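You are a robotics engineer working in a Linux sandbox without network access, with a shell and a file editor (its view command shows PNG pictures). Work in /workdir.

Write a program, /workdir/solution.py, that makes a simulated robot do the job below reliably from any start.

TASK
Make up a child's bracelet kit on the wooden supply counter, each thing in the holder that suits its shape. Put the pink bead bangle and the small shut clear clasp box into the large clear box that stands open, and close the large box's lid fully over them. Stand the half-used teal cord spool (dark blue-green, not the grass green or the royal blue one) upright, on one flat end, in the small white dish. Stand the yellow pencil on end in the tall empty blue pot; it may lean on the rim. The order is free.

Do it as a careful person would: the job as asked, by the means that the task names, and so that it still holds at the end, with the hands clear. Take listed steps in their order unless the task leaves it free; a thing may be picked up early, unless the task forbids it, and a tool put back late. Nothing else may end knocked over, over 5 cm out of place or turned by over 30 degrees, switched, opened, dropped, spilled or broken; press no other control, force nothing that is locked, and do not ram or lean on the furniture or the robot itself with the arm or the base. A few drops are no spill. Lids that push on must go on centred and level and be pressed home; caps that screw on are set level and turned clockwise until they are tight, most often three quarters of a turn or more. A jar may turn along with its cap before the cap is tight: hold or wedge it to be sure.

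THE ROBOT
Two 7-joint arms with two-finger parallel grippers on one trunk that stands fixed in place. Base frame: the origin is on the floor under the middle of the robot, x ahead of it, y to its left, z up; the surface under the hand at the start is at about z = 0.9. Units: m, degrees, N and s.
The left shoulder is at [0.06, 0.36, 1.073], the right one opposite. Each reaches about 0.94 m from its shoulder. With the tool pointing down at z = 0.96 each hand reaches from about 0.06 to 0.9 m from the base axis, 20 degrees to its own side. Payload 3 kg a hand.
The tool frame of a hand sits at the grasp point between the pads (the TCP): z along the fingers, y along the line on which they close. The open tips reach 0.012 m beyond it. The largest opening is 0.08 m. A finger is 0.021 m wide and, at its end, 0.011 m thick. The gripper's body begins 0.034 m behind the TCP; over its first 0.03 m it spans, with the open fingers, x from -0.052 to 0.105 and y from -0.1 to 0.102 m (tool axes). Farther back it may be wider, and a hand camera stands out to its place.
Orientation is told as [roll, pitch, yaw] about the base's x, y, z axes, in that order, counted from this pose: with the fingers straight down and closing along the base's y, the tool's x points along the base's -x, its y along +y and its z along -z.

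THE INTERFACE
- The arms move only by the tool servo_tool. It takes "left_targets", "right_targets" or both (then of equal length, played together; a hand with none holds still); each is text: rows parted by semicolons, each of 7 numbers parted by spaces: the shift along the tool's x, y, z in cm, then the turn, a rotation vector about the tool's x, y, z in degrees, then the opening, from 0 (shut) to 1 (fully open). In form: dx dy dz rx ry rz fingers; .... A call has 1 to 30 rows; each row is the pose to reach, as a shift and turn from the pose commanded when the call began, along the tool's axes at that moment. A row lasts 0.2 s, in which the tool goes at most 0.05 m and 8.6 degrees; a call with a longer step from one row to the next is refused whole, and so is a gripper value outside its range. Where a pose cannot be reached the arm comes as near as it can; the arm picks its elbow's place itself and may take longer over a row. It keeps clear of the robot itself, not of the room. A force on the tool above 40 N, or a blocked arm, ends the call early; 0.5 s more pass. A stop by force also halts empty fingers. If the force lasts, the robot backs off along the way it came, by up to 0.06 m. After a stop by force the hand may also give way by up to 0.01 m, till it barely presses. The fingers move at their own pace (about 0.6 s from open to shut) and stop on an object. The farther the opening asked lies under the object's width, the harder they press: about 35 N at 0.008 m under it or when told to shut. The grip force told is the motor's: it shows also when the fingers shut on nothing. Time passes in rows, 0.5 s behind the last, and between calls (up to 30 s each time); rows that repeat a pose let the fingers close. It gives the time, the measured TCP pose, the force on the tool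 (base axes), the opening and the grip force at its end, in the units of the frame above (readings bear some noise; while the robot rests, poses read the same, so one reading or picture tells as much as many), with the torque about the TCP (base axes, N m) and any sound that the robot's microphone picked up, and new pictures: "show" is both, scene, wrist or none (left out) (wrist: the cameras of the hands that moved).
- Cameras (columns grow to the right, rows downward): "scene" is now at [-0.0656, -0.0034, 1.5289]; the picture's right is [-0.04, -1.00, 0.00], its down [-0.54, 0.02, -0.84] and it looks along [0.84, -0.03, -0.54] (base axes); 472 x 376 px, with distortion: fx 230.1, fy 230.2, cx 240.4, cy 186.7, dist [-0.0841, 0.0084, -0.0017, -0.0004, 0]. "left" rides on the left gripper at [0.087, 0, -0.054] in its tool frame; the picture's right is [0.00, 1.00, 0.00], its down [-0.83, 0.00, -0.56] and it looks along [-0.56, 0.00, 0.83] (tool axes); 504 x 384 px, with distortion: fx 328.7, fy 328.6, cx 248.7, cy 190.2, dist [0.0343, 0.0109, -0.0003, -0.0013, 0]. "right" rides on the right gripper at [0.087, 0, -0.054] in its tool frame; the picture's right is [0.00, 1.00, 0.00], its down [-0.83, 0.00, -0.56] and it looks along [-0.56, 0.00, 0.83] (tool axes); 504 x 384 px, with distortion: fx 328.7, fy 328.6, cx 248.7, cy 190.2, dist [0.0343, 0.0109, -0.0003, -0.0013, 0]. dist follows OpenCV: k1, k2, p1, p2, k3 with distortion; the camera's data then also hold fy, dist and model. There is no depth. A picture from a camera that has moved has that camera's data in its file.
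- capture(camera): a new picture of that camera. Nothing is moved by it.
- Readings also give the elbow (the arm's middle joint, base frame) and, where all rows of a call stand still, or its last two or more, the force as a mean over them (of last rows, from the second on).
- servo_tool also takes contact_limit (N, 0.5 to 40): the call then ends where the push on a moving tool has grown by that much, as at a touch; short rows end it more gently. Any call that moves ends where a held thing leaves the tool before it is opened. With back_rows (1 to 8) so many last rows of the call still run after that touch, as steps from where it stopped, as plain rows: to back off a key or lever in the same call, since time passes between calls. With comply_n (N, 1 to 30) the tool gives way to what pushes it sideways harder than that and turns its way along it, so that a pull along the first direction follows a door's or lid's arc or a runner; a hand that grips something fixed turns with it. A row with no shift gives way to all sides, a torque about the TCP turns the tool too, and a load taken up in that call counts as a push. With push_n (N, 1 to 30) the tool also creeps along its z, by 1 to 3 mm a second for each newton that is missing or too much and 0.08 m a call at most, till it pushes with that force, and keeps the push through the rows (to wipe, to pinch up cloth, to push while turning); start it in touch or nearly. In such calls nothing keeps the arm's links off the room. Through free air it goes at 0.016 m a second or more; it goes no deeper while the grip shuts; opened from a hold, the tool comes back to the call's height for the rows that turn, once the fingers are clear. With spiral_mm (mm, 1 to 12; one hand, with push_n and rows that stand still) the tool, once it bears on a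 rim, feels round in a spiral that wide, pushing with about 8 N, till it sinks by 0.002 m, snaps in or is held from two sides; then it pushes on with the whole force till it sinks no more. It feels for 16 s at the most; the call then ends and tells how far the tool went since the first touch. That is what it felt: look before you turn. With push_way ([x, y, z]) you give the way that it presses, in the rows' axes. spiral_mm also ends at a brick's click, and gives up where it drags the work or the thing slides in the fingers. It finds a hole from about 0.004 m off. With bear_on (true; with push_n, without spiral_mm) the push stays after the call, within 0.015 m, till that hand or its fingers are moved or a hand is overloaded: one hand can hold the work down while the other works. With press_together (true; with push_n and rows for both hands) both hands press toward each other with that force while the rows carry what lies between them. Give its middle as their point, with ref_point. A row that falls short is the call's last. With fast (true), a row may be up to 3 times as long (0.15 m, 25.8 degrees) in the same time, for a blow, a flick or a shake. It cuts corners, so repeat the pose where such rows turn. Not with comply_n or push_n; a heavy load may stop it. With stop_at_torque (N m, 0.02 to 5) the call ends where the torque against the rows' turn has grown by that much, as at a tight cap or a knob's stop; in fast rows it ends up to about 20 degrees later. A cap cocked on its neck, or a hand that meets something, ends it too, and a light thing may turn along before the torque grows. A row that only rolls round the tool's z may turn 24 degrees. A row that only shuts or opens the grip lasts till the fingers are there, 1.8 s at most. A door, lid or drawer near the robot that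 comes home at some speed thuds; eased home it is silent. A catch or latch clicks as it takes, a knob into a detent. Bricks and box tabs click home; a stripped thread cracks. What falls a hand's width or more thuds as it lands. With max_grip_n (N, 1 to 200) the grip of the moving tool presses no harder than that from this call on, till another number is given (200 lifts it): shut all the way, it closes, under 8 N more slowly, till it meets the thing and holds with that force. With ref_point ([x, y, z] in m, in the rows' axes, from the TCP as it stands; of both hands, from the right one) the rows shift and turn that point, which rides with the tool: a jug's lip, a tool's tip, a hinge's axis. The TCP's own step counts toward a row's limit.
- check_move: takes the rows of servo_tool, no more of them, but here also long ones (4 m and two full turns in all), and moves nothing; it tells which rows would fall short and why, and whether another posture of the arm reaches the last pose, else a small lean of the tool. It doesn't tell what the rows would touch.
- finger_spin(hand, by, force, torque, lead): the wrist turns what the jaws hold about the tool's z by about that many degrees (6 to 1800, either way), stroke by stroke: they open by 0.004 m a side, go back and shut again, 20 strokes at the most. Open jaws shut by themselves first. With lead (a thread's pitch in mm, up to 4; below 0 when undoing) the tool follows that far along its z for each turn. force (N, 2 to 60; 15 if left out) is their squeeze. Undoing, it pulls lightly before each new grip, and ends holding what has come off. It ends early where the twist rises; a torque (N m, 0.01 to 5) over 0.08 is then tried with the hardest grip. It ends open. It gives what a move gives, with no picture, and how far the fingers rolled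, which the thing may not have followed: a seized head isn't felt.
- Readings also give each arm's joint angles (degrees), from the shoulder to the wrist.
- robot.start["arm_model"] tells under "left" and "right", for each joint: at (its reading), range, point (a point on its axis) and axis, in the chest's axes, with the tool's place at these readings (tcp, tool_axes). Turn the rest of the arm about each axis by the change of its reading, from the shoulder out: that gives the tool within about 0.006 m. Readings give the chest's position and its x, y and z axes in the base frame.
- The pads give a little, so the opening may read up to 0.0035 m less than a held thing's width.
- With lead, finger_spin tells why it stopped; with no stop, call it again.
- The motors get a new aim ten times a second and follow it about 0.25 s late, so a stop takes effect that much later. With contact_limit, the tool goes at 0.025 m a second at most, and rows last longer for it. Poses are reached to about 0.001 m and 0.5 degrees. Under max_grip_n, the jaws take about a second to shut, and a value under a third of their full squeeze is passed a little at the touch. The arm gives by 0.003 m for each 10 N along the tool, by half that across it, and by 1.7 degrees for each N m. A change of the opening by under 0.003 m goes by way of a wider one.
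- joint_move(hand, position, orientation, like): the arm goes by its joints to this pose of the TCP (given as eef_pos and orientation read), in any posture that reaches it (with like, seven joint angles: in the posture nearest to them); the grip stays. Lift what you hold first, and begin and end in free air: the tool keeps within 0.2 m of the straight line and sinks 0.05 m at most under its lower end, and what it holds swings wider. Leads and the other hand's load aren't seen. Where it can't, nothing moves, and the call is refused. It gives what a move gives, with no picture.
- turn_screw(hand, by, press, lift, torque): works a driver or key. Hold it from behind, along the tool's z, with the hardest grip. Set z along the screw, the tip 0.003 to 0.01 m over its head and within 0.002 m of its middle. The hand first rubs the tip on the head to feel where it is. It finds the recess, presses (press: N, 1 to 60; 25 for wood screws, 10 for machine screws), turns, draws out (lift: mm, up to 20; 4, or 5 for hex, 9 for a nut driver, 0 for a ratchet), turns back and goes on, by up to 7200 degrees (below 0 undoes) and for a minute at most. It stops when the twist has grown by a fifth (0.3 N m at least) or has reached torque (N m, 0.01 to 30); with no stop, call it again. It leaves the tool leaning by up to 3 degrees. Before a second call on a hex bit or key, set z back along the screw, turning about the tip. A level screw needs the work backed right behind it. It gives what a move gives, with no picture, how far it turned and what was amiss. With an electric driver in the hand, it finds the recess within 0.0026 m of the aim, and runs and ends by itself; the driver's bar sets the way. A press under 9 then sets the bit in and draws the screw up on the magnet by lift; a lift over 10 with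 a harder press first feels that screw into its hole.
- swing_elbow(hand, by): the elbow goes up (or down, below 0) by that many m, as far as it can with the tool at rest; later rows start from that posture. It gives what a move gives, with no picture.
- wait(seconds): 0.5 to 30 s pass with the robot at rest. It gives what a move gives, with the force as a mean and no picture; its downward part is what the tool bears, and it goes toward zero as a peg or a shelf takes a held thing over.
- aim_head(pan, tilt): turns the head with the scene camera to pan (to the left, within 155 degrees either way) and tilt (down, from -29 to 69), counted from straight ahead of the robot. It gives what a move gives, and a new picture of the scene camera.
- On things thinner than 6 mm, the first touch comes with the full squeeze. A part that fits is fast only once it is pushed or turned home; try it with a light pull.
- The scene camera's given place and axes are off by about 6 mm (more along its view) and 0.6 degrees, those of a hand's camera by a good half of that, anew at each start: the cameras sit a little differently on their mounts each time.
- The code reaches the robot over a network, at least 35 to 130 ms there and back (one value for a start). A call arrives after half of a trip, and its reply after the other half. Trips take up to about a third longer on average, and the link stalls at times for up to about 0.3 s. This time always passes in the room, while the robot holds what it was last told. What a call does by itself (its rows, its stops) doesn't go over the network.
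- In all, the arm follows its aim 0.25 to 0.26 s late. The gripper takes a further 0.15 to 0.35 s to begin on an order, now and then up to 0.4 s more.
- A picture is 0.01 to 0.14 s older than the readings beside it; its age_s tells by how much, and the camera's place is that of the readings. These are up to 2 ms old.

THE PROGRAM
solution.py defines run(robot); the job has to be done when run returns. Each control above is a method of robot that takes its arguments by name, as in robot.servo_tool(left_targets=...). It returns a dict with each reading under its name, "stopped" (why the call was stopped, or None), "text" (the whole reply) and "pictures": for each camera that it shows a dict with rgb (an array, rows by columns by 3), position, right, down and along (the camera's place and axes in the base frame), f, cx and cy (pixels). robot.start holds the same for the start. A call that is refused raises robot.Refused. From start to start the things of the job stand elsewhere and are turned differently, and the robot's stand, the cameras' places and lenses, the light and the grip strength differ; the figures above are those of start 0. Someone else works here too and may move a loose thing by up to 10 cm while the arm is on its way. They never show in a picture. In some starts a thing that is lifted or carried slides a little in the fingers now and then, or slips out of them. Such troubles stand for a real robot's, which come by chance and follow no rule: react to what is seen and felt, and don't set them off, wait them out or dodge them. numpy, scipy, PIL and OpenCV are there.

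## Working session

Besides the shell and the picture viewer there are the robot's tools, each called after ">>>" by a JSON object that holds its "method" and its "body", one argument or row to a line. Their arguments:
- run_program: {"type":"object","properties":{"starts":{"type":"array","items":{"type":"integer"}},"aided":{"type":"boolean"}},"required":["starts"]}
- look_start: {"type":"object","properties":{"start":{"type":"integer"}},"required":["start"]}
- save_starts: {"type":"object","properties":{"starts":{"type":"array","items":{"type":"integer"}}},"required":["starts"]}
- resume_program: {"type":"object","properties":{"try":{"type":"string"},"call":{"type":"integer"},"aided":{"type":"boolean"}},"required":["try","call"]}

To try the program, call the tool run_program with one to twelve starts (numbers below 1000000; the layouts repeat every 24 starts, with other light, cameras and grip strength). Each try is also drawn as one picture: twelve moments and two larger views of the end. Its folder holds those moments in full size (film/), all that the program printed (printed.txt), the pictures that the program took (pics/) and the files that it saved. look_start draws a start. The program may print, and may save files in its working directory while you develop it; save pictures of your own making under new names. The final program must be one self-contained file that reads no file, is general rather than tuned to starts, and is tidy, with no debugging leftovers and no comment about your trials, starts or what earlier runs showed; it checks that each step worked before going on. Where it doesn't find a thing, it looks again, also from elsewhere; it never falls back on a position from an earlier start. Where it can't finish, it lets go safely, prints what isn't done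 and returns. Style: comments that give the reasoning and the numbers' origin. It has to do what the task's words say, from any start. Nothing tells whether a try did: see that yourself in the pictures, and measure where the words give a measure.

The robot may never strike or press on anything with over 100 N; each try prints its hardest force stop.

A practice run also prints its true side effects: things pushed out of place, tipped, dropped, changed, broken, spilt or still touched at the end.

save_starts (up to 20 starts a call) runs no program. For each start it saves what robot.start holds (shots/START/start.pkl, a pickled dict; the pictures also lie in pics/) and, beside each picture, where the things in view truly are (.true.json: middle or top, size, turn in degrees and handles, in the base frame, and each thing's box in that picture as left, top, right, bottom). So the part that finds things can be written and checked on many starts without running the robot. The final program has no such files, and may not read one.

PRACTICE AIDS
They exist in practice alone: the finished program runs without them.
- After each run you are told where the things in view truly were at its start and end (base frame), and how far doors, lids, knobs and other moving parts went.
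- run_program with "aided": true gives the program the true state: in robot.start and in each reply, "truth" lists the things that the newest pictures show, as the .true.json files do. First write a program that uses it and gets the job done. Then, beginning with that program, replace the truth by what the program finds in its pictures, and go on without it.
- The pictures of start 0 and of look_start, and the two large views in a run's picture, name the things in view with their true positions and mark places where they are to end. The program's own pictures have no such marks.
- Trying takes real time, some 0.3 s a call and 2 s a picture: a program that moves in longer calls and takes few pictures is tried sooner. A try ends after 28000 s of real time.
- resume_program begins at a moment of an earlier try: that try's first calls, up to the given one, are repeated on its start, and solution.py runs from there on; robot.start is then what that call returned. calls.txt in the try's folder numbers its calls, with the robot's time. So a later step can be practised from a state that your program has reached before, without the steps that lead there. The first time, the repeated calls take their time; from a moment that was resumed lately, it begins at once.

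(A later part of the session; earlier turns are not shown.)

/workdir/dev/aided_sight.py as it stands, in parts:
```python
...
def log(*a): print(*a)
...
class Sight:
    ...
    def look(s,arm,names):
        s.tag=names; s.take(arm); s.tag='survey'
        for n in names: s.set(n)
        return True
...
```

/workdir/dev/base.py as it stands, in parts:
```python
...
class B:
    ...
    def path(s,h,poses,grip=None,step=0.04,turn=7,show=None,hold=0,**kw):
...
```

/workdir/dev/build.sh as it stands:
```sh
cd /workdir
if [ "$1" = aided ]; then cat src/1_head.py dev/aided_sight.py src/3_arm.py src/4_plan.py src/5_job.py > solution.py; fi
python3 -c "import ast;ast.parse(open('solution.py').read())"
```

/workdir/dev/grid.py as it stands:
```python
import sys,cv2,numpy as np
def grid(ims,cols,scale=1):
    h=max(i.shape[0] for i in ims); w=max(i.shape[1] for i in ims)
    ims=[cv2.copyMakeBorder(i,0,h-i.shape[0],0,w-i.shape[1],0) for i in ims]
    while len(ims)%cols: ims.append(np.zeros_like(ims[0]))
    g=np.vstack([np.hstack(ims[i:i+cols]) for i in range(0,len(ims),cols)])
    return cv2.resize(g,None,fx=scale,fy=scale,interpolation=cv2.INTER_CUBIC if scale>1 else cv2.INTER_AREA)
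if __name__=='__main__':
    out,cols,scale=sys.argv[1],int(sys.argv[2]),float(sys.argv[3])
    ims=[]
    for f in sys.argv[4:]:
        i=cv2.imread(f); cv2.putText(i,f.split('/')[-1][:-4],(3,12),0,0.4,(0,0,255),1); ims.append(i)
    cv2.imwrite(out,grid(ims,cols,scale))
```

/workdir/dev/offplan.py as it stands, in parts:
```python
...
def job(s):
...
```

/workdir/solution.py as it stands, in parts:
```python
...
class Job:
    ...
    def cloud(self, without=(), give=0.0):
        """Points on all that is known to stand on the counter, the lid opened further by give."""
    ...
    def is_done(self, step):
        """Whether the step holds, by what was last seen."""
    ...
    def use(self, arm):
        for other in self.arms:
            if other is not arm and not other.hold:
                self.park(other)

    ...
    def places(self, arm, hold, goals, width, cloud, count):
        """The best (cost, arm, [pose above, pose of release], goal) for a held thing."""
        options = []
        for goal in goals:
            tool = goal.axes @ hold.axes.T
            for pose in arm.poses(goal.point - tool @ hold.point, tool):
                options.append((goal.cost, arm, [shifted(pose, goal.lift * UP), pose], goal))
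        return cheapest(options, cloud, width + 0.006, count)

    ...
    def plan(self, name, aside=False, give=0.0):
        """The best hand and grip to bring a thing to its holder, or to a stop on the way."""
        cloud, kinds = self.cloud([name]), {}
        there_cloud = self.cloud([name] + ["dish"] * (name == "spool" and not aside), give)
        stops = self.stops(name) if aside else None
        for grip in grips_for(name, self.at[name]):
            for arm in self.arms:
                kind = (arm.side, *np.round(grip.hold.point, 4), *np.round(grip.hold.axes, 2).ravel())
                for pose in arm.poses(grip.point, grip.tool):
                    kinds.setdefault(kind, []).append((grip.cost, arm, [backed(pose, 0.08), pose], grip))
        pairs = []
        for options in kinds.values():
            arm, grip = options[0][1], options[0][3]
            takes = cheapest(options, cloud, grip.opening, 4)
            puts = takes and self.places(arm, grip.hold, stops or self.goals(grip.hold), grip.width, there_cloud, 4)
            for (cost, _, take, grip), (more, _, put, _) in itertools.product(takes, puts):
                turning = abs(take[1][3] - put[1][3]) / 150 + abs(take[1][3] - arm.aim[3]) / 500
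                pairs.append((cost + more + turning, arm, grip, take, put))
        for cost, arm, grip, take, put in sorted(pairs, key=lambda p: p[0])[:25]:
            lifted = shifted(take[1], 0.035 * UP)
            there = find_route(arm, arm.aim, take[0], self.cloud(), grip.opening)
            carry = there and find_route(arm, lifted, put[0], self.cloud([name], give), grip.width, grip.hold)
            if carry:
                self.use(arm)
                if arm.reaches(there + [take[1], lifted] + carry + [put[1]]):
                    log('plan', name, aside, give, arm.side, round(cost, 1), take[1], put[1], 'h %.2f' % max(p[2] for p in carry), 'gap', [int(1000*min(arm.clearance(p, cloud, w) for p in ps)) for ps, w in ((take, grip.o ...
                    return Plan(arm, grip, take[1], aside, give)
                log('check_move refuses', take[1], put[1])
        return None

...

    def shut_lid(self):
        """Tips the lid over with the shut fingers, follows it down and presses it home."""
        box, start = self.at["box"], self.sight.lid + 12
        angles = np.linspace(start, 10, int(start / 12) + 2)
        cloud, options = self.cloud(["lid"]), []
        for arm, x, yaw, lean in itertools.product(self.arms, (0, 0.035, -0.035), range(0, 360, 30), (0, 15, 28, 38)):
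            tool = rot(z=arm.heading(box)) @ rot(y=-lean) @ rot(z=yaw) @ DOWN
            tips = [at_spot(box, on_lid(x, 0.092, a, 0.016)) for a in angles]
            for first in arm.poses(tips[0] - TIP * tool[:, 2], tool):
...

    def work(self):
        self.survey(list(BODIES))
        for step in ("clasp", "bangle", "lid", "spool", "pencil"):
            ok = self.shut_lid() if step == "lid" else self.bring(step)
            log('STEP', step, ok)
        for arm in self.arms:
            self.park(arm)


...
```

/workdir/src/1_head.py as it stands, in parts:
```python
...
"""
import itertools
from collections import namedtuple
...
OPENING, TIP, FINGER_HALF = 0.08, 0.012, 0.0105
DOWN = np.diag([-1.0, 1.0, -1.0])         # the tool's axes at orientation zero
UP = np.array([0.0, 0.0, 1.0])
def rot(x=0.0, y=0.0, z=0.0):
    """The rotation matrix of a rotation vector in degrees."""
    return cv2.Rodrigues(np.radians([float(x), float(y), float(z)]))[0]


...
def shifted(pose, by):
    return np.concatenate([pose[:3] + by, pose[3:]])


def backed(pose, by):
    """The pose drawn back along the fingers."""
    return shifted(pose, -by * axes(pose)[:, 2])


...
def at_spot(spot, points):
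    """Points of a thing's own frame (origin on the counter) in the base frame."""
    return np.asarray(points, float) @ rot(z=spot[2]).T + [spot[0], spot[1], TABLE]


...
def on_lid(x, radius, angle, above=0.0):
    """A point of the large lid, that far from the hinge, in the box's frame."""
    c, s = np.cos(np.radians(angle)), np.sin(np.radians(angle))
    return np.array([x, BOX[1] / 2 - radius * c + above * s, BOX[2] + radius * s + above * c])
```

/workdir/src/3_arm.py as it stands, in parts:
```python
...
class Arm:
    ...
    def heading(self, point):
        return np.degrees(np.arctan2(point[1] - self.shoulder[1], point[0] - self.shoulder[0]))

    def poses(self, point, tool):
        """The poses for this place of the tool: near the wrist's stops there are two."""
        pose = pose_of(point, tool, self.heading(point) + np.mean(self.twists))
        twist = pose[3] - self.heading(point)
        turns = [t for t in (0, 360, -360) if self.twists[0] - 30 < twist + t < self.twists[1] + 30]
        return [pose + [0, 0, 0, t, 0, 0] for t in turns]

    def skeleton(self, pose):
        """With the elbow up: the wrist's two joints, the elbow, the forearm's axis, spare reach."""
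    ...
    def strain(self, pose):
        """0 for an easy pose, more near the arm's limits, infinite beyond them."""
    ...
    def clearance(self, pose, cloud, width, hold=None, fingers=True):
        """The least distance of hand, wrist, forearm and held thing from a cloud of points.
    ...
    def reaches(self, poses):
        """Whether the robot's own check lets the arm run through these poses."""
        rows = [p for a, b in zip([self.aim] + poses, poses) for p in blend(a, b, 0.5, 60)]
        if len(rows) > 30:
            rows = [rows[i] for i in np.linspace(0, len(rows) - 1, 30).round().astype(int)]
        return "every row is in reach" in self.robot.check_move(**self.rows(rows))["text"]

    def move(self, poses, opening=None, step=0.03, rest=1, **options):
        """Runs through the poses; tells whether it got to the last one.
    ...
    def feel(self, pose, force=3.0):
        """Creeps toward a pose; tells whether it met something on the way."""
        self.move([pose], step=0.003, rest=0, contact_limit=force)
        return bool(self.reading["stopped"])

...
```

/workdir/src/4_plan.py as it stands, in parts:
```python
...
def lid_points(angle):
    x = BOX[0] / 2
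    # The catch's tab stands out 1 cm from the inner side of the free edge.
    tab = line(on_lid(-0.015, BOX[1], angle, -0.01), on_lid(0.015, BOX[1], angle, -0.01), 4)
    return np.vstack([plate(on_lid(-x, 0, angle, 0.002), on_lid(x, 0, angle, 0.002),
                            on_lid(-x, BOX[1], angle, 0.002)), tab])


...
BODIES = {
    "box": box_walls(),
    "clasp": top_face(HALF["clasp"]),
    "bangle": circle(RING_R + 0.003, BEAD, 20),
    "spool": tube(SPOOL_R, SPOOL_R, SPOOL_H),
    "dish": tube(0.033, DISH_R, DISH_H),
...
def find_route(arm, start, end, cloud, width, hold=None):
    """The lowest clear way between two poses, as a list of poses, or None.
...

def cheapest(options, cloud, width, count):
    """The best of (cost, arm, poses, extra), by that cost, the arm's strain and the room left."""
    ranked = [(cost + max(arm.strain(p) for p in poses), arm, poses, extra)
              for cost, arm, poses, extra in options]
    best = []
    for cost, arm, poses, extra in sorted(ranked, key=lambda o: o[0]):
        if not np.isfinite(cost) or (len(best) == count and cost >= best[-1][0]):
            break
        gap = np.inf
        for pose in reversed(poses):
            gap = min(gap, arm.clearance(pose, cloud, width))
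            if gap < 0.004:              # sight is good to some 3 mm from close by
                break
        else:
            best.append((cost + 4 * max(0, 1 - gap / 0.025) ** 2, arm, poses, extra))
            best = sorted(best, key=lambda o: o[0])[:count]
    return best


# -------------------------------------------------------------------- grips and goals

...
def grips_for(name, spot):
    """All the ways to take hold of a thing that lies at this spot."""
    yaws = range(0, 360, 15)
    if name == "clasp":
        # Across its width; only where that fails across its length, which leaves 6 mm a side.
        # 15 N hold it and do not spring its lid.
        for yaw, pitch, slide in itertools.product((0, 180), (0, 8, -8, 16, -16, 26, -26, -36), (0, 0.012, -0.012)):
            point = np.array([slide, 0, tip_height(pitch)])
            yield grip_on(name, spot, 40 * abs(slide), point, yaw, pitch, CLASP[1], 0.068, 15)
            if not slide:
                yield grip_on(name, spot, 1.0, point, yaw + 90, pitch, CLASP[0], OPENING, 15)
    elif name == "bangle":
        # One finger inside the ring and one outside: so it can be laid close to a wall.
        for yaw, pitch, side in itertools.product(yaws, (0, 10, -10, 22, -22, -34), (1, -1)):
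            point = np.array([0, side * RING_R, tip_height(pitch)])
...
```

```bash
cd /workdir; cat > /tmp/d.py <<'E'
import sys; sys.path.insert(0,'/workdir/dev'); from offplan import *
j=job(9); arm=j.arms[0]; cloud=j.cloud(['clasp'])
print(j.at)
for g in S.grips_for('clasp',j.at['clasp']):
    for p in arm.poses(g.point,g.tool):
        sk=arm.skeleton(p)
        if sk[4]>-0.02:
            print(p,'spare %.3f strain %.2f %.2f'%(sk[4],arm.strain(p),arm.strain(S.backed(p,.08))), {n:int(1000*min(arm.clearance(q,S.at_spot(j.at[n],S.BODIES[n]),g.opening) for q in (p,S.backed(p,.08)))) for n in ('lamp','bottle','box')})
E
python3 /tmp/d.py; ls runs/007_start9/pics; cat runs/007_start9/printed.txt | head -30
```

```text
{'box': array([ 0.74, -0.32, 92.  ]), 'clasp': array([  0.89,  -0.57, -81.  ]), 'bangle': array([ 0.56, -0.27,  0.  ]), 'spool': array([ 0.72, -0.  ,  0.  ]), 'dish': array([ 0.93, -0.18,  0.  ]), 'pencil': array([ 0.57,  0.13, 89.  ]), 'pot': array([0.69, 0.2 , 0.  ]), 'bottle': array([ 0.92, -0.34, 10.  ]), 'jar': array([0.9 , 0.21, 0.  ]), 'lamp': array([ 0.97, -0.71,  0.  ])}
[  0.89  -0.57   0.92   9.     2.5  -15.8 ] spare -0.004 strain inf 1.16 {'lamp': -5, 'bottle': 24, 'box': 24}
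[  0.89  -0.57   0.92   9.     4.07 -25.68] spare 0.022 strain 0.43 0.00 {'lamp': -5, 'bottle': 5, 'box': 5}
[  0.89  -0.56   0.92 -81.   -25.68  -4.07] spare -0.019 strain inf inf {'lamp': 5, 'bottle': 5, 'box': 5}
[  0.89  -0.57   0.92 189.     2.5  -15.8 ] spare -0.004 strain inf 2.12 {'lamp': -5, 'bottle': 41, 'box': 41}
[  0.89  -0.57   0.92 189.     4.07 -25.68] spare 0.022 strain 1.86 1.56 {'lamp': -5, 'bottle': 30, 'box': 30}
[  0.89  -0.56   0.92  99.   -25.68  -4.07] spare -0.019 strain inf inf {'lamp': 30, 'bottle': 9, 'box': 30}
[  0.89  -0.57   0.92  99.   -35.56  -5.63] spare -0.014 strain inf inf {'lamp': 19, 'bottle': -4, 'box': 19}
[  0.89  -0.57   0.92 189.     5.63 -35.56] spare 0.038 strain 2.94 inf {'lamp': 18, 'bottle': 19, 'box': 19}
[  0.89  -0.59   0.92  99.   -35.56  -5.63] spare -0.017 strain inf inf {'lamp': 19, 'bottle': 0, 'box': 19}
[  0.89  -0.56   0.92  99.   -35.56  -5.63] spare -0.011 strain inf inf {'lamp': 19, 'bottle': -7, 'box': 19}
000_left.json
000_left.png
000_right.json
000_right.png
000_scene.json
000_scene.png
005_left.json
005_left.png
007_left.json
007_left.png
010_right.json
010_right.png
010_scene.json
010_scene.png
011_right.json
011_right.png
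taken
(array([0.4512, 0.1012, 1.1986]), array([[ 0.00196204,  0.99999391, -0.00288705],
       [ 0.56207995, -0.00349065, -0.82707554],
       [-0.82708057,  0.        , -0.56208338]])) (array([ 0.4513, -0.1505,  1.2497]), array([[-1.,  0.,  0.],
       [ 0.,  1.,  0.],
       [ 0.,  0., -1.]]))
t: 21.9
left_eef_pos: [0.3988, 0.2988, 1.3003]
left_orientation: [0.0, -0.1, 0.0]
left_ft_force: [0.5, 0.7, 0.3]
left_moment: [-0.01, 0.03, 0.02]
left_grip_width: 0.0802
left_grasp_force: 0.1
left_joint angles: [17.3, -35.5, -4.5, 118.3, -2.7, 96.9, 13.4]
left_elbow: [-0.0481, 0.3993, 1.3791]
right_eef_pos: [0.8001, -0.5223, 1.2988]
right_orientation: [-3.2, -20.0, -12.0]
right_ft_force: [-0.6, -0.4, 0.1]
right_moment: [-0.01, -0.01, 0.0]
right_grip_width: 0.0799
right_grasp_force: 0.0
right_joint angles: [-12.8, 41.7, 3.9, 28.3, -6.3, 90.1, 1.1]
right_elbow: [0.3283, -0.4163, 1.2545]
right hand out of reach, approached as far as the arm can: row 7 (row 7: the arm is stretched; short by 0.013 m and 1.0 degrees)
right joints allow a turn about the tool's z of: [120.0, -210.0]
chest position: [-0.0001, 0.0, 1.0728]
chest axes: [[1.0, 0.0001, 0.0001], [-0.0001, 1.0, -0.0001], [-0.0001, 0.0001, 1.0]]
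head pan, tilt: [-9.6, 38.2] None []
```

>>> {"method": "look_start", "body": {
  "start": 9
}}

```text
t: 0.0
left_eef_pos: [0.5151, 0.0896, 1.3169]
left_orientation: [0.0, 0.0, 0.0]
left_ft_force: [-0.5, 0.1, -0.3]
left_moment: [-0.01, 0.0, 0.03]
left_grip_width: 0.0802
left_grasp_force: 0.1
left_joint angles: [25.8, -2.0, 4.7, 84.4, 0.2, 97.6, 30.6]
left_elbow: [0.1196, 0.3252, 1.394]
right_eef_pos: [0.5719, -0.3652, 1.2598]
right_orientation: [0.0, 0.0, -0.1]
right_ft_force: [-0.4, -0.3, 0.3]
right_moment: [0.01, 0.01, 0.01]
right_grip_width: 0.0802
right_grasp_force: 0.0
right_joint angles: [0.6, -8.1, -1.0, 100.0, -0.1, 88.0, -0.4]
right_elbow: [0.0979, -0.3638, 1.3991]
chest position: [-0.0, -0.0001, 1.0728]
chest axes: [[1.0, -0.0002, 0.0], [0.0002, 1.0, 0.0], [0.0, 0.0, 1.0]]
head pan, tilt: [-9.6, 38.2]
pictures: runs/009_start9/pics/000_scene.png, runs/009_start9/pics/000_right.png, runs/009_start9/pics/000_left.png
```

```bash
cd /workdir; python3 dev/grid.py dev/g.png 2 1.5 runs/007_start9/pics/010_scene.png runs/007_start9/pics/010_right.png runs/007_start9/pics/011_right.png runs/008_start9/pics/013_right.png
```

```text
(no output)
```

View /workdir/dev/g.png

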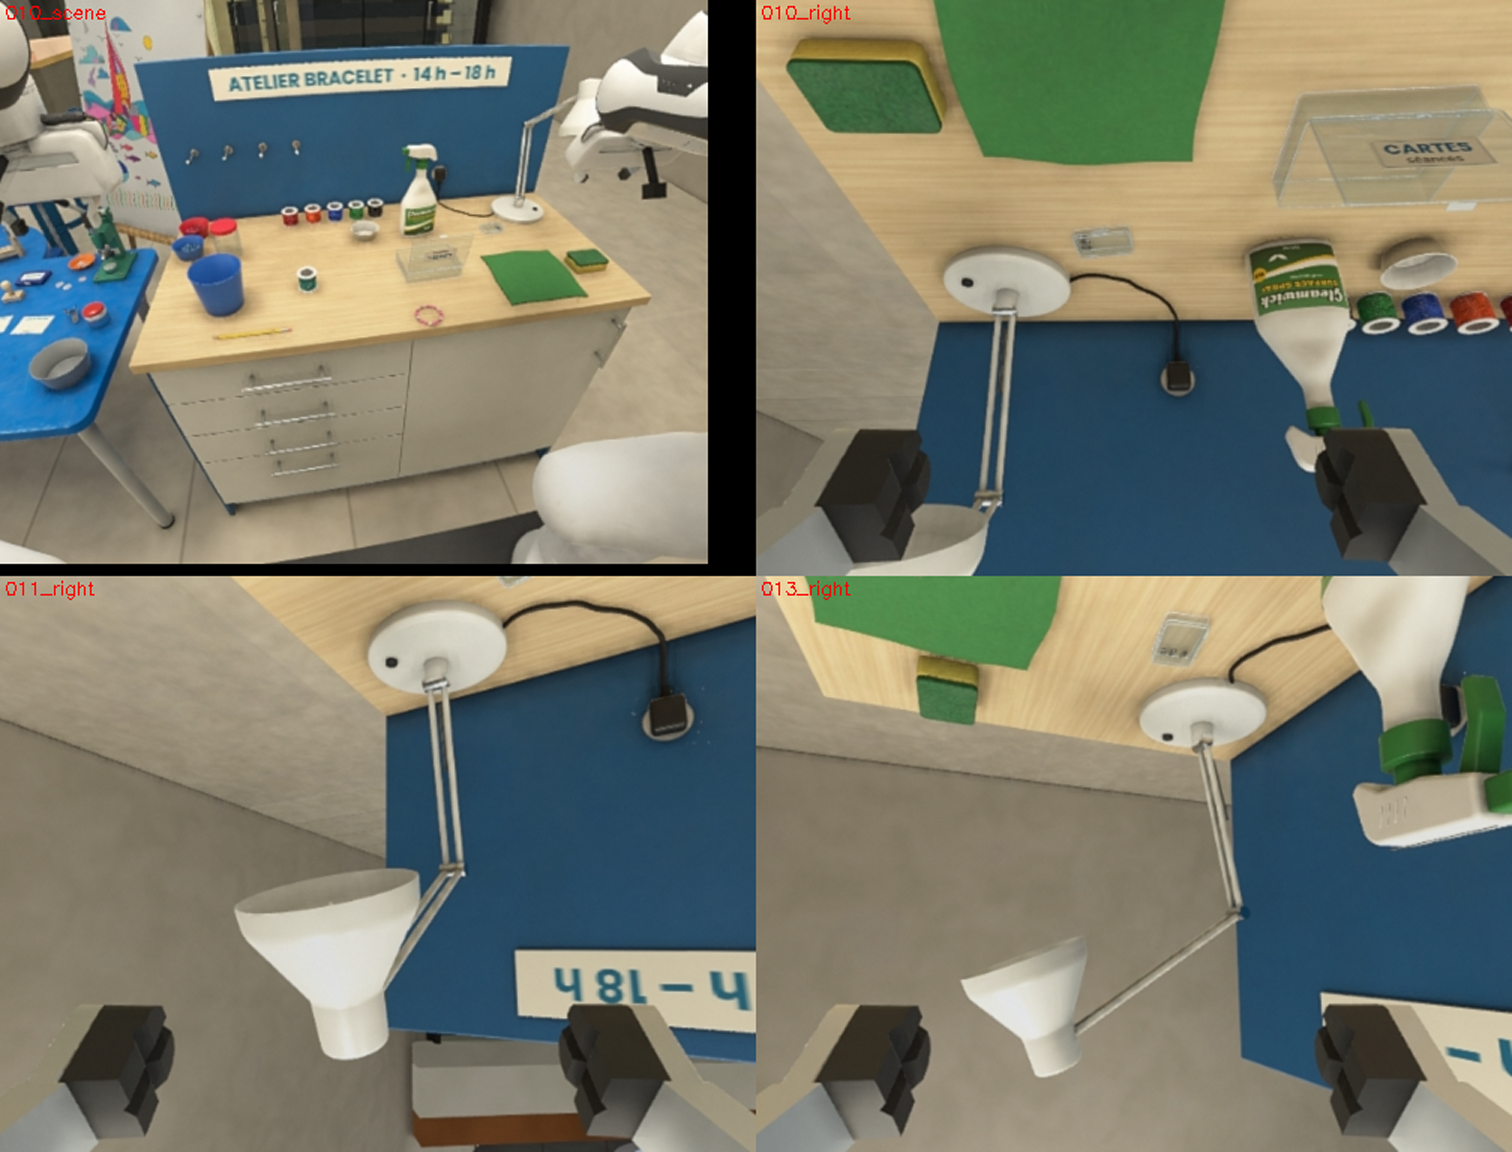

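```bash
cd /workdir; sed -i 's/(0, 8, -8, 16, -16, 26, -26, -36), (0, 0.012, -0.012)/(0, 8, -8, 16, -16, 24, -24, -31, -38), (0, 0.012, -0.012)/' src/4_plan.py; bash dev/build.sh aided; timeout 100 python3 dev/offplan.py 9 | cut -c1-190
```

```text
9
    NO PLAN clasp
    plan bangle False 0.0 right 3.6 [ 0.57 -0.3   0.91 15.    0.    0.  ] [  0.75  -0.32   0.92 182.     0.14  -4.  ] h 1.10 gap [34, 7] spare [279, 124]
     t=13.2
    plan spool False 0.0 right 3.0 [  0.72  -0.     0.94 165.   -10.87 -40.57] [  0.93  -0.18   0.95 156.   -17.08 -38.37] h 1.02 gap [26, 1] spare [116, 12]
    plan pencil False 0.0 left 2.3 [  0.57   0.07   0.92 -91.    24.    -0.42] [  0.63   0.22   1.04 -89.77 -66.7  -19.17] h 1.19 gap [33, 19] spare [138, 220]
```

>>> {"method": "run_program", "body": {
  "starts": [0,3],
  "aided": true
}}

```text
start 0: the program ran to its end; ended at 230 s after 116 calls; force stops 0; side effects: none; picture: runs/010_start0/film.png
truly, at the start (base frame, m): bead bangle middle [0.449, -0.299, 0.904], turned 1.0 degrees; card box middle [0.612, -0.178, 0.918], turned -171.0 degrees; clasp box middle [0.49, -0.419, 0.904], turned -37.0 degrees; card box lid middle [0.623, -0.246, 0.991], turned to 100.1 degrees (shut 0.0, open 170.0); half-used cord spool middle [0.613, 0.183, 0.923], turned 7.0 degrees; sorting dish middle [0.768, -0.035, 0.916], turned -143.0 degrees; pencil middle [0.507, 0.142, 0.904], turned 77.0 degrees; spare tool pot middle [0.61, 0.291, 0.955], turned -81.0 degrees; spray bottle trigger middle [0.814, -0.304, 1.125], turned to -0.0 degrees (shut 0.0, open 20.0); spray bottle middle [0.82, -0.34, 1.035], turned -80.0 degrees; bead jar lid middle [0.8, 0.21, 0.994], turned -90.0 degrees; clasp box lid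 middle [0.489, -0.419, 0.912], turned to -0.0 degrees (shut 0.0, open 170.0)
truly, at the end (base frame, m): bead bangle middle [0.581, -0.171, 0.906], turned -6.0 degrees; card box middle [0.613, -0.178, 0.918], turned -171.0 degrees; clasp box middle [0.655, -0.162, 0.906], turned -81.0 degrees; card box lid middle [0.613, -0.178, 0.939], turned to -0.0 degrees (shut 0.0, open 170.0); half-used cord spool middle [0.768, -0.036, 0.927], turned -6.0 degrees; sorting dish middle [0.768, -0.035, 0.916], turned -143.0 degrees; pencil middle [0.654, 0.285, 0.985], turned -160.0 degrees; spare tool pot middle [0.61, 0.291, 0.955], turned -81.0 degrees; microfibre cloth middle [0.557, -0.582, 0.903]
truly, parts that move: card box lid turns from 0 (shut) to 170 (open) degrees: 100.1 at the start, -0 to 100.2 on the way, -0 at the end; spray bottle trigger turns from 0 (shut) to 20 (open) degrees: -0 at the start, -0 to -0 on the way, -0 at the end; clasp box lid turns from 0 (shut) to 170 (open) degrees: -0 at the start, -0 to -0 on the way, -0 at the end; supply cupboard door turns from 0 (shut) to 108 (open) degrees: 0 at the start, 0 to 0 on the way, 0 at the end; top supply unit drawer slides from 0 (shut) to 475 (open) mm: 0 at the start, 0 to 0 on the way, 0 at the end; second supply unit drawer slides from 0 (shut) to 475 (open) mm: 0 at the start, 0 to 0 on the way, 0 at the end; dial turns from 0 (shut) to 355 (open) degrees: 0 at the start, 0 to 0 on the way, 0 at the end
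plan clasp False 0.0 right 1.5 [  0.49   -0.419   0.913 -37.      0.      0.   ] [  0.618  -0.167   0.915 -81.      0.      0.   ] h 1.10 gap [47, 12] spare [350, 205]
grip clasp 0.045 [  0.489  -0.418   0.913 -37.      0.06    0.08 ] [  0.49   -0.419   0.913 -37.      0.     -0.   ]
down clasp True [  0.619  -0.168   0.915 -81.1    -0.031   0.198] [  0.618  -0.167   0.915 -81.      0.     -0.   ]
  moved clasp [  0.49   -0.419 -37.   ] [  0.655  -0.162 -81.   ] 0 [0.902, 0.911]
STEP clasp True
plan bangle False 0.0 left 2.9 [  0.457  -0.271   0.913 -15.      0.      0.   ] [  0.608  -0.168   0.915 -81.      0.      0.   ] h 1.02 gap [31, 5] spare [49, 38]
  moved bangle [ 0.449 -0.299  0.   ] [ 0.495 -0.347  0.   ] 0 [0.9, 0.908]
plan bangle False 0.0 right 3.2 [  0.523  -0.339   0.915 -75.      9.659   2.588] [  0.608  -0.168   0.917 -81.      9.877   1.564] h 1.10 gap [29, 4] spare [307, 219]
grip bangle 0.0092 [  0.523  -0.339   0.915 -75.3     9.576   2.512] [  0.523  -0.339   0.915 -75.      9.659   2.588]
down bangle True [  0.609  -0.169   0.916 -81.291   9.771   1.597] [  0.608  -0.168   0.917 -81.      9.877   1.564]
  moved bangle [ 0.495 -0.347  0.   ] [ 0.581 -0.172  0.   ] 0 [0.902, 0.91]
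STEP bangle True
lid right [  0.628  -0.282   1.027 -71.746   0.      0.   ] 0.01629192630500073
pressed [  0.607  -0.146   0.952 -72.      0.031  -0.095]
STEP lid True
plan spool False 0.0 right 1.5 [  0.613   0.183   0.944 -75.     40.569  10.87 ] [  0.768  -0.035   0.948 -84.     41.77    4.39 ] h 1.02 gap [25, 1] spare [74, 46]
grip spool 0.0479 [  0.613   0.183   0.945 -75.123  40.454  10.915] [  0.613   0.183   0.944 -75.     40.569  10.87 ]
down spool True [  0.767  -0.035   0.953 -83.962  41.56    4.478] [  0.768  -0.035   0.948 -84.     41.77    4.39 ]
  moved spool [0.613 0.183 0.   ] [ 0.768 -0.036  0.   ] 0 [0.904, 0.95]
STEP spool True
plan pencil False 0.0 left 2.4 [   0.494    0.084    0.916 -103.      23.385   -5.399] [  0.668   0.303   1.044 -90.23  -66.703  19.166] h 1.17 gap [33, 19] spare [220, 78]
grip pencil 0.0069 [   0.493    0.083    0.917 -103.514   23.715   -5.313] [   0.494    0.084    0.916 -103.      23.385   -5.399]
down pencil True [  0.668   0.304   1.044 -90.351 -66.694  19.217] [  0.668   0.303   1.044 -90.23  -66.703  19.166]
  moved pencil [ 0.507  0.142 77.   ] [   0.654    0.285 -160.   ] 102 [0.903, 1.067]
STEP pencil True

start 3: the program ran to its end; ended at 189 s after 102 calls; force stops 0; side effects: none; picture: runs/010_start3/film.png
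truly, at the start (base frame, m): bead bangle middle [0.542, -0.359, 0.904], turned -104.0 degrees; card box middle [0.763, -0.093, 0.918], turned -49.0 degrees; clasp box middle [0.654, -0.352, 0.904], turned 125.0 degrees; card box lid middle [0.815, -0.049, 0.991], turned to 100.1 degrees (shut 0.0, open 170.0); half-used cord spool middle [0.506, -0.014, 0.923], turned -84.0 degrees; sorting dish middle [0.783, 0.087, 0.916], turned -131.0 degrees; pencil middle [0.521, 0.131, 0.904], turned -133.0 degrees; spare tool pot middle [0.547, 0.325, 0.955], turned -96.0 degrees; spray bottle trigger middle [0.864, -0.304, 1.125], turned to -0.0 degrees (shut 0.0, open 20.0); clasp box lid middle [0.654, -0.352, 0.912], turned to -0.0 degrees (shut 0.0, open 170.0); bead jar lid middle [0.85, 0.21, 0.994], turned -90.0 degrees
truly, at the end (base frame, m): bead bangle middle [0.737, -0.077, 0.906], turned -138.0 degrees; card box middle [0.763, -0.093, 0.918], turned -49.0 degrees; clasp box middle [0.785, -0.133, 0.906], turned -139.0 degrees; card box lid middle [0.815, -0.048, 0.991], turned to 100.2 degrees (shut 0.0, open 170.0); half-used cord spool middle [0.783, 0.089, 0.927], turned -81.0 degrees; sorting dish middle [0.783, 0.087, 0.916], turned -131.0 degrees; pencil middle [0.517, 0.293, 0.986], turned -134.0 degrees; spare tool pot middle [0.547, 0.325, 0.955], turned -96.0 degrees
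truly, parts that move: card box lid turns from 0 (shut) to 170 (open) degrees: 100.1 at the start, 100.1 to 100.2 on the way, 100.2 at the end; spray bottle trigger turns from 0 (shut) to 20 (open) degrees: -0 at the start, -0 to -0 on the way, -0 at the end; clasp box lid turns from 0 (shut) to 170 (open) degrees: -0 at the start, -0 to -0 on the way, -0 at the end; top supply unit drawer slides from 0 (shut) to 475 (open) mm: 0 at the start, 0 to 0 on the way, 0 at the end; supply cupboard door turns from 0 (shut) to 108 (open) degrees: 0 at the start, 0 to 0 on the way, 0 at the end; second supply unit drawer slides from 0 (shut) to 475 (open) mm: 0 at the start, 0 to 0 on the way, 0 at the end
plan clasp False 0.0 right 1.7 [  0.654  -0.352   0.913 -55.      0.      0.   ] [ 0.761 -0.105  0.915 41.     0.     0.   ] h 0.99 gap [32, 12] spare [197, 53]
grip clasp 0.0447 [  0.654  -0.352   0.913 -54.5    -0.186  -0.256] [  0.654  -0.352   0.913 -55.      0.     -0.   ]
down clasp True [ 0.763 -0.106  0.915 41.1    0.141 -0.01 ] [ 0.761 -0.105  0.915 41.     0.    -0.   ]
  moved clasp [  0.654  -0.352 125.   ] [   0.785   -0.133 -139.   ] 0 [0.902, 0.911]
STEP clasp True
plan bangle False 0.0 right 2.9 [ 0.57  -0.367  0.913 75.     0.     0.   ] [ 0.754 -0.098  0.915 41.     0.     0.   ] h 0.99 gap [47, 5] spare [278, 57]
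grip bangle 0.0099 [ 0.569 -0.366  0.913 74.8    0.097 -0.026] [ 0.57  -0.367  0.913 75.     0.    -0.   ]
down bangle True [ 0.754 -0.098  0.915 41.    -0.066  0.075] [ 0.754 -0.098  0.915 41.     0.    -0.   ]
  moved bangle [ 0.542 -0.359  0.   ] [ 0.737 -0.077  0.   ] 0 [0.902, 0.91]
STEP bangle True
STEP lid False
plan spool False 0.0 left 0.8 [ 0.506 -0.014  0.944 45.     0.     0.   ] [ 0.783  0.087  0.948 48.     0.     0.   ] h 1.06 gap [44, 3] spare [200, 16]
grip spool 0.048 [ 0.506 -0.015  0.945 44.9    0.353 -0.354] [ 0.506 -0.014  0.944 45.     0.    -0.   ]
down spool True [ 0.784  0.088  0.95  48.1    0.067  0.074] [ 0.783  0.087  0.948 48.     0.    -0.   ]
  moved spool [ 0.506 -0.014  0.   ] [0.783 0.089 0.   ] 0 [0.904, 0.95]
STEP spool True
check_move refuses [   0.48     0.087    0.916 -133.      17.552  -16.368] [   0.515    0.374    1.044 -134.77   -60.718   33.614]
plan pencil False 0.0 left 2.7 [ 0.48   0.087  0.915 47.     8.776 -8.184] [  0.547   0.28    1.048  90.    -63.      0.   ] h 1.18 gap [32, 24] spare [292, 229]
grip pencil 0.0056 [ 0.481  0.087  0.915 47.19   8.663 -8.159] [ 0.48   0.087  0.915 47.     8.776 -8.184]
down pencil True [  0.516   0.294   1.047  44.878 -44.232  44.58 ] [  0.515   0.293   1.048  45.    -44.548  44.548]
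  moved pencil [   0.521    0.131 -133.   ] [   0.517    0.293 -134.   ] 72 [0.903, 1.069]
STEP pencil True
```

View /workdir/runs/010_start0/film.png

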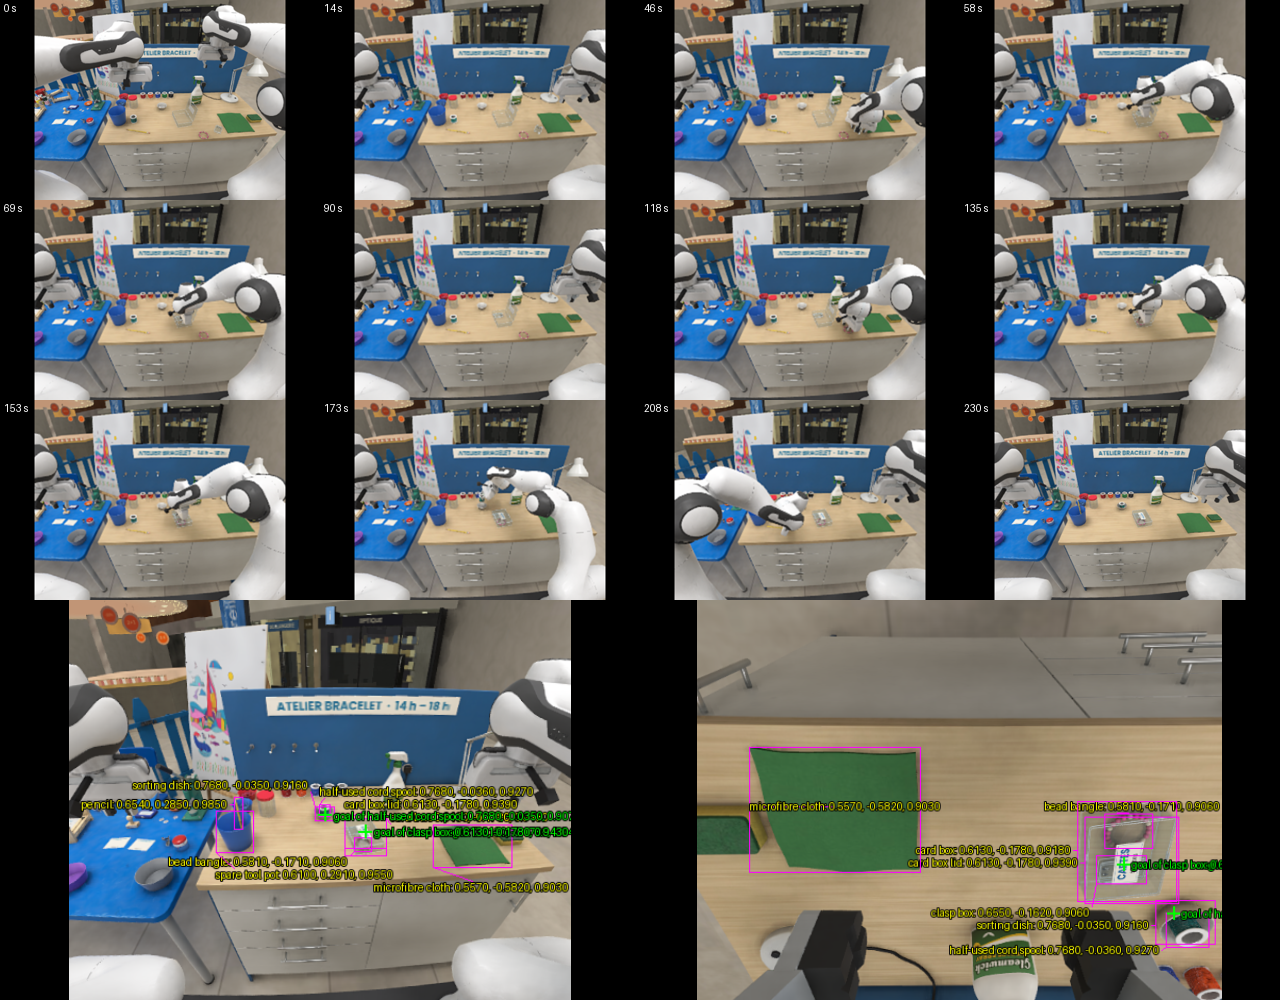

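```bash
cd /workdir; python3 dev/grid.py dev/g.png 5 0.75 $(ls runs/010_start0/pics/*_{left,right}.png | sort | sed -n 3,27p); ls runs/010_start0/pics/*.png | wc -l
```

```text
30
```

View /workdir/dev/g.png

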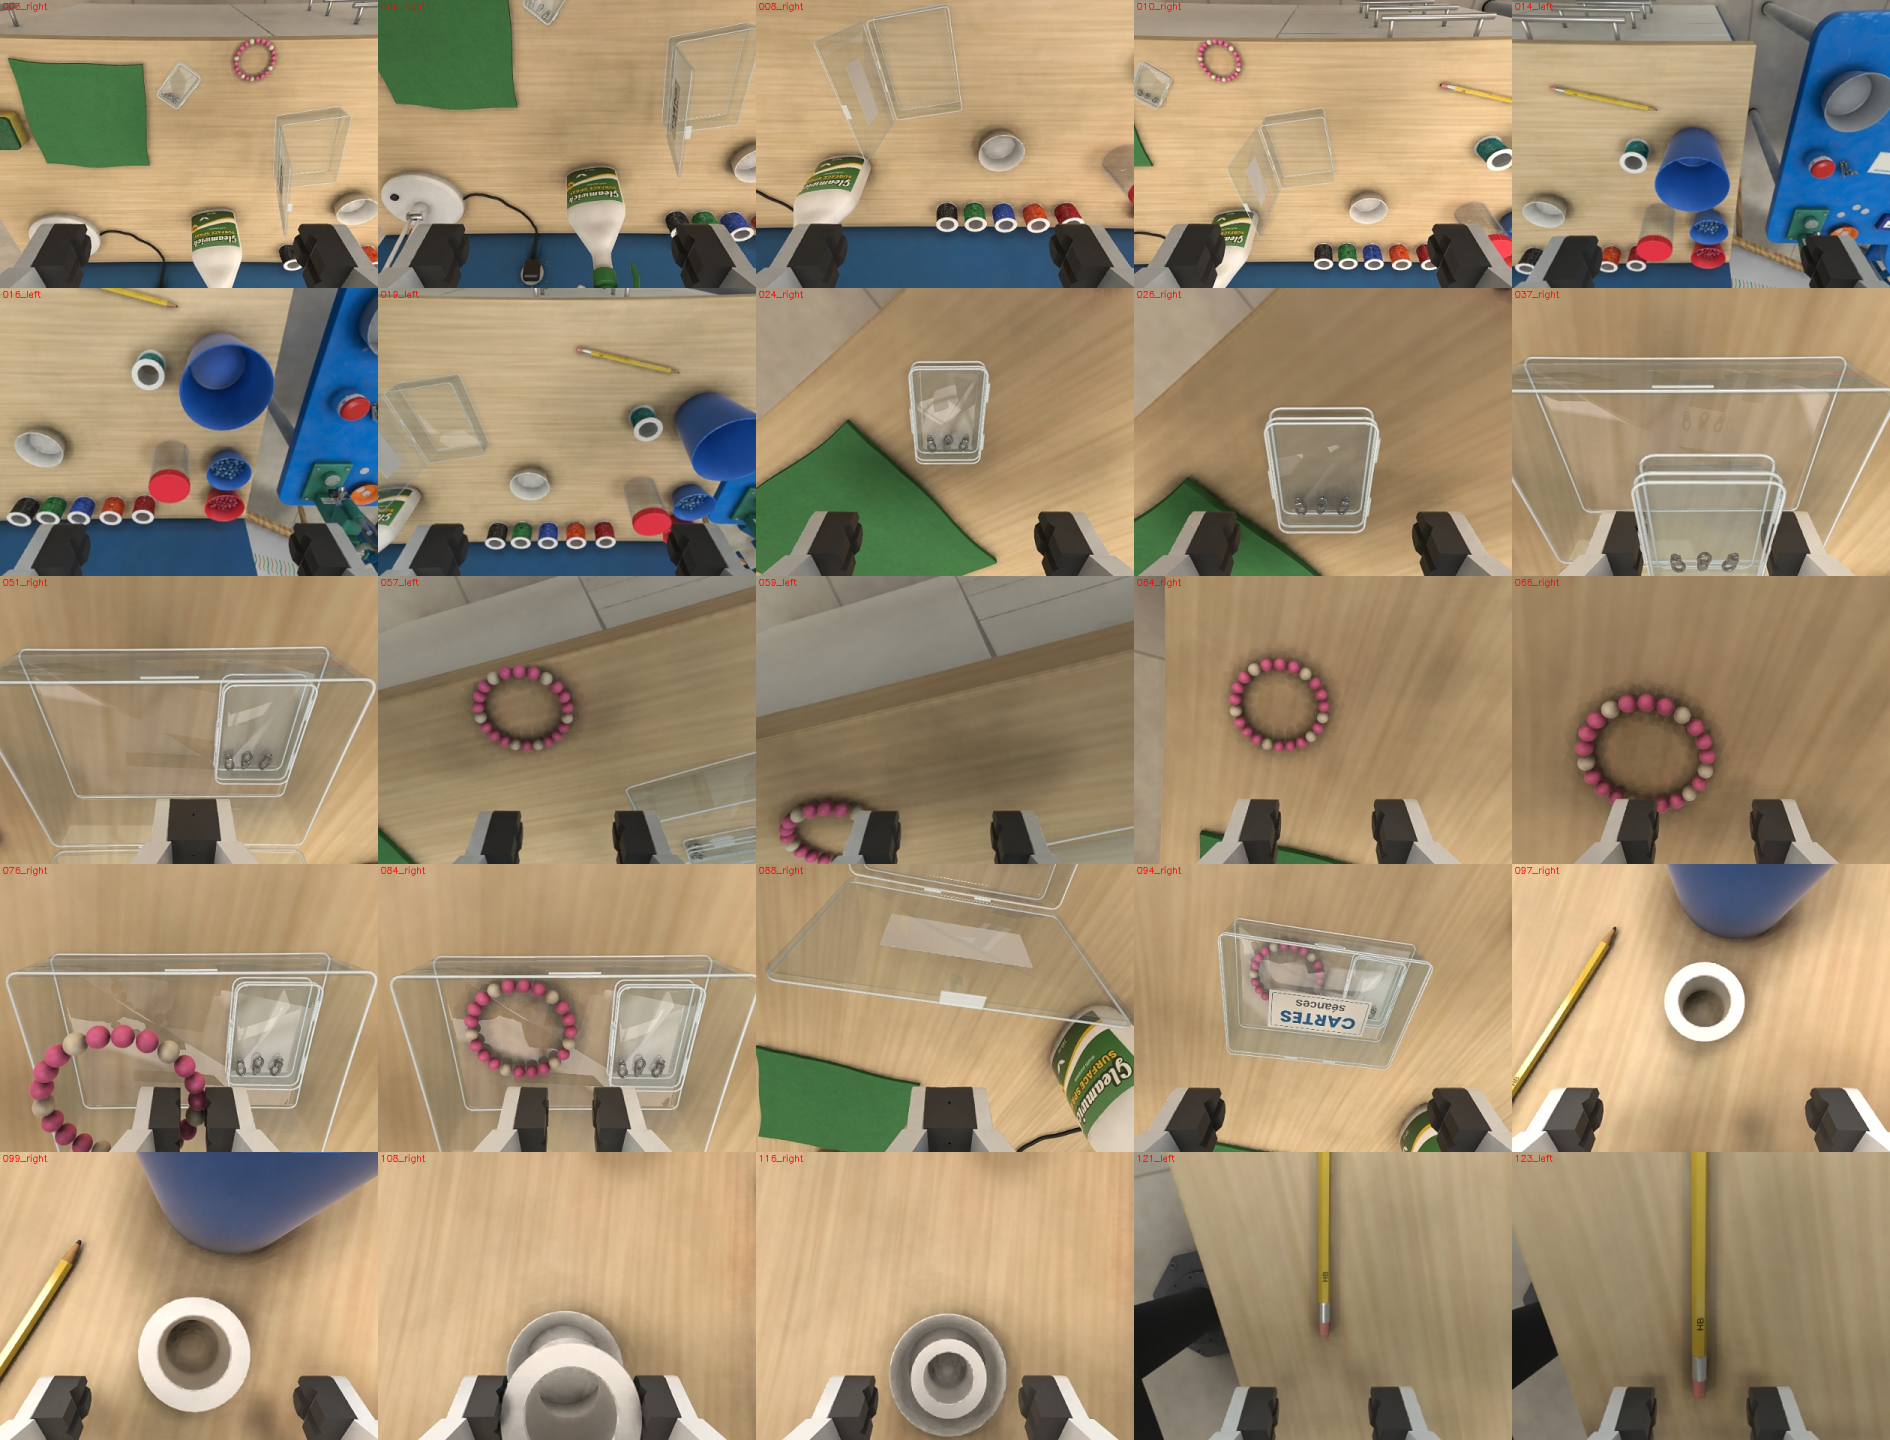

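```bash
cd /workdir; python3 - <<'E'
j=open('src/5_job.py').read()
a=j.index("    def shut_lid(self):"); b=j.index("    def work(self):")
j=j[:a]+'''    def plan_lid(self):
        """The hand, its way there and its poses along the lid's arc."""
        box, lid = self.at["box"], self.sight.lid
        angles = np.linspace(lid + 12, 10, int(lid / 12) + 3)
        cloud, options = self.cloud(["lid"]), []
        for arm, x, radius, lean in itertools.product(self.arms, (0, 0.035, -0.035), (0.094, 0.101), (0, 12, 24, 36)):
            tips = [at_spot(box, on_lid(x, radius, a, 0.016)) for a in angles]
            for yaw in range(0, 360, 20):
                tool = rot(z=arm.heading(box)) @ rot(y=-lean) @ rot(z=yaw) @ DOWN
                for first in arm.poses(tips[0] - TIP * tool[:, 2], tool):
                    poses = [shifted(first, tip - tips[0]) for tip in tips]
                    cost = lean / 20 + 10 * abs(x) + 70 * radius + abs(first[3] - arm.aim[3]) / 200
                    options.append((cost, arm, [shifted(first, 0.04 * UP), first, poses[len(poses) // 2], poses[-1]], poses))
        lids = [at_spot(box, lid_points(min(a, lid))) for a in angles]
        for _, arm, (above, *_), poses in cheapest(options, cloud, 0.0):
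            # Only the fingers may touch the lid as it turns.
            if all(arm.clearance(p, points, 0.0, fingers=False) > 0.012 for p, points in zip(poses, lids)):
                way = find_route(arm, arm.aim, above, self.cloud(), OPENING)
                if way:
                    self.use(arm)
                    if arm.reaches(way + poses):
                        log('lid', arm.side, poses[0], 'spare %.3f' % min(arm.skeleton(p)[4] for p in [above] + poses))
                        return arm, way, poses
        return None

    def shut_lid(self):
        """Tips the lid over with the shut fingers, follows it down and presses it home."""
        plan = self.plan_lid()
        if not plan:
            return False
        arm, way, poses = plan
        arm.move(way, 0.0)
        self.look(arm, "box")
        arm.move([poses[0]], step=0.02)
        arm.move(poses[1:], step=0.02, rest=0)
        arm.feel(shifted(poses[-1], -0.04 * UP), 6.0)
        log('pressed', arm.aim)
        arm.move([backed(arm.aim, 0.1)], OPENING)
        self.look(arm, "box")
        return self.is_done("lid")

'''+j[b:]
j=j.replace("takes = cheapest(options, cloud, grip.opening, 4)","takes = list(itertools.islice(cheapest(options, cloud, grip.opening), 4))")
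j=j.replace("return cheapest(options, cloud, width + 0.006, count)","return list(itertools.islice(cheapest(options, cloud, width + 0.006), count))")
open('src/5_job.py','w').write(j)
p=open('src/4_plan.py').read()
a=p.index("def cheapest("); b=p.index("# -------------------------------------------------------------------- grips")
p=p[:a]+'''def cheapest(options, cloud, width):
    """Yields the feasible ones of (cost, arm, poses, extra), the best first.

    The arm's strain and the want of room add to the cost.  As they only ever add, they are
    worked out for an option only when it has come to the front of the queue.
    """
    queue = [(option[0], number, "strain") for number, option in enumerate(options)]
    heapq.heapify(queue)
    while queue:
        cost, number, lacking = heapq.heappop(queue)
        _, arm, poses, extra = options[number]
        if not lacking:
            yield cost, arm, poses, extra
            continue
        worst = 0.0
        for pose in reversed(poses):
            if lacking == "strain":
                worst = max(worst, arm.strain(pose))
            else:
                # Sight is good to some 3 mm from close by.
                gap = arm.clearance(pose, cloud, width)
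                worst = max(worst, 4 * max(0, 1 - gap / 0.025) ** 2 if gap >= 0.004 else np.inf)
            if worst == np.inf:
                break
        else:
            heapq.heappush(queue, (cost + worst, number, "room" if lacking == "strain" else ""))


'''+p[b:]
open('src/4_plan.py','w').write(p)
h=open('src/1_head.py').read().replace("import itertools","import heapq\nimport itertools"); open('src/1_head.py','w').write(h)
E
bash dev/build.sh aided; cat > /tmp/d.py <<'E'
import sys; sys.path.insert(0,'/workdir/dev'); from offplan import *
for s in range(24):
    j=job(s); t=time.time(); print(s,end='')
    if not j.plan_lid(): print(' NO')
    if time.time()-t>3: print('    t',time.time()-t)
E
python3 /tmp/d.py
```

```text
0    lid right [ 0.63 -0.28  1.03 -1.75  0.    0.  ] spare 0.193
1    lid right [  0.74  -0.15   1.03  -4.17   6.55 -23.09] spare 0.027
2    lid left [0.49 0.08 1.03 1.96 0.   0.  ] spare 0.158
3    lid left [  0.82   0.01   1.03   7.2  -13.   -20.17] spare 0.030
4    lid right [ 0.65 -0.1   1.03 -9.92  0.    0.  ] spare 0.057
5    lid left [  0.81   0.03   1.03   8.14  -6.33 -10.19] spare 0.008
6    lid right [ 0.73 -0.13  1.03  6.85  0.    0.  ] spare 0.034
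7    lid right [ 0.64 -0.11  1.03  3.83  0.    0.  ] spare 0.140
8    lid right [ 0.6  -0.11  1.03 -4.43  0.    0.  ] spare 0.169
9    lid right [ 0.63 -0.32  1.03  3.3   0.    0.  ] spare 0.084
10    lid right [ 0.57 -0.12  1.03 -5.48  0.    0.  ] spare 0.200
11 NO
12    lid right [  0.79  -0.08   1.04 -27.2    2.66 -11.7 ] spare 0.036
13    lid right [  0.84  -0.13   1.03  15.1    3.13 -11.59] spare 0.015
14    lid right [ 0.63 -0.17  1.03  7.15  0.    0.  ] spare 0.143
15    lid right [ 0.73 -0.3   1.03 -7.72  0.    0.  ] spare 0.101
16    lid left [ 0.6   0.01  1.03 -0.51  0.    0.  ] spare 0.085
17    lid right [ 0.55  0.12  1.03 -0.77  0.    0.  ] spare 0.089
18    lid right [ 0.66 -0.2   1.03  1.64  0.    0.  ] spare 0.145
19    lid right [ 0.67 -0.3   1.03 -9.22  0.    0.  ] spare 0.153
20    lid left [ 0.45  0.03  1.03 -1.19  0.    0.  ] spare 0.145
21    lid right [ 0.62 -0.13  1.03  0.15  0.    0.  ] spare 0.061
22    lid right [ 0.74 -0.17  1.03 -8.49  0.    0.  ] spare 0.067
23    lid right [ 0.65 -0.14  1.03  3.33  0.    0.  ] spare 0.138
```

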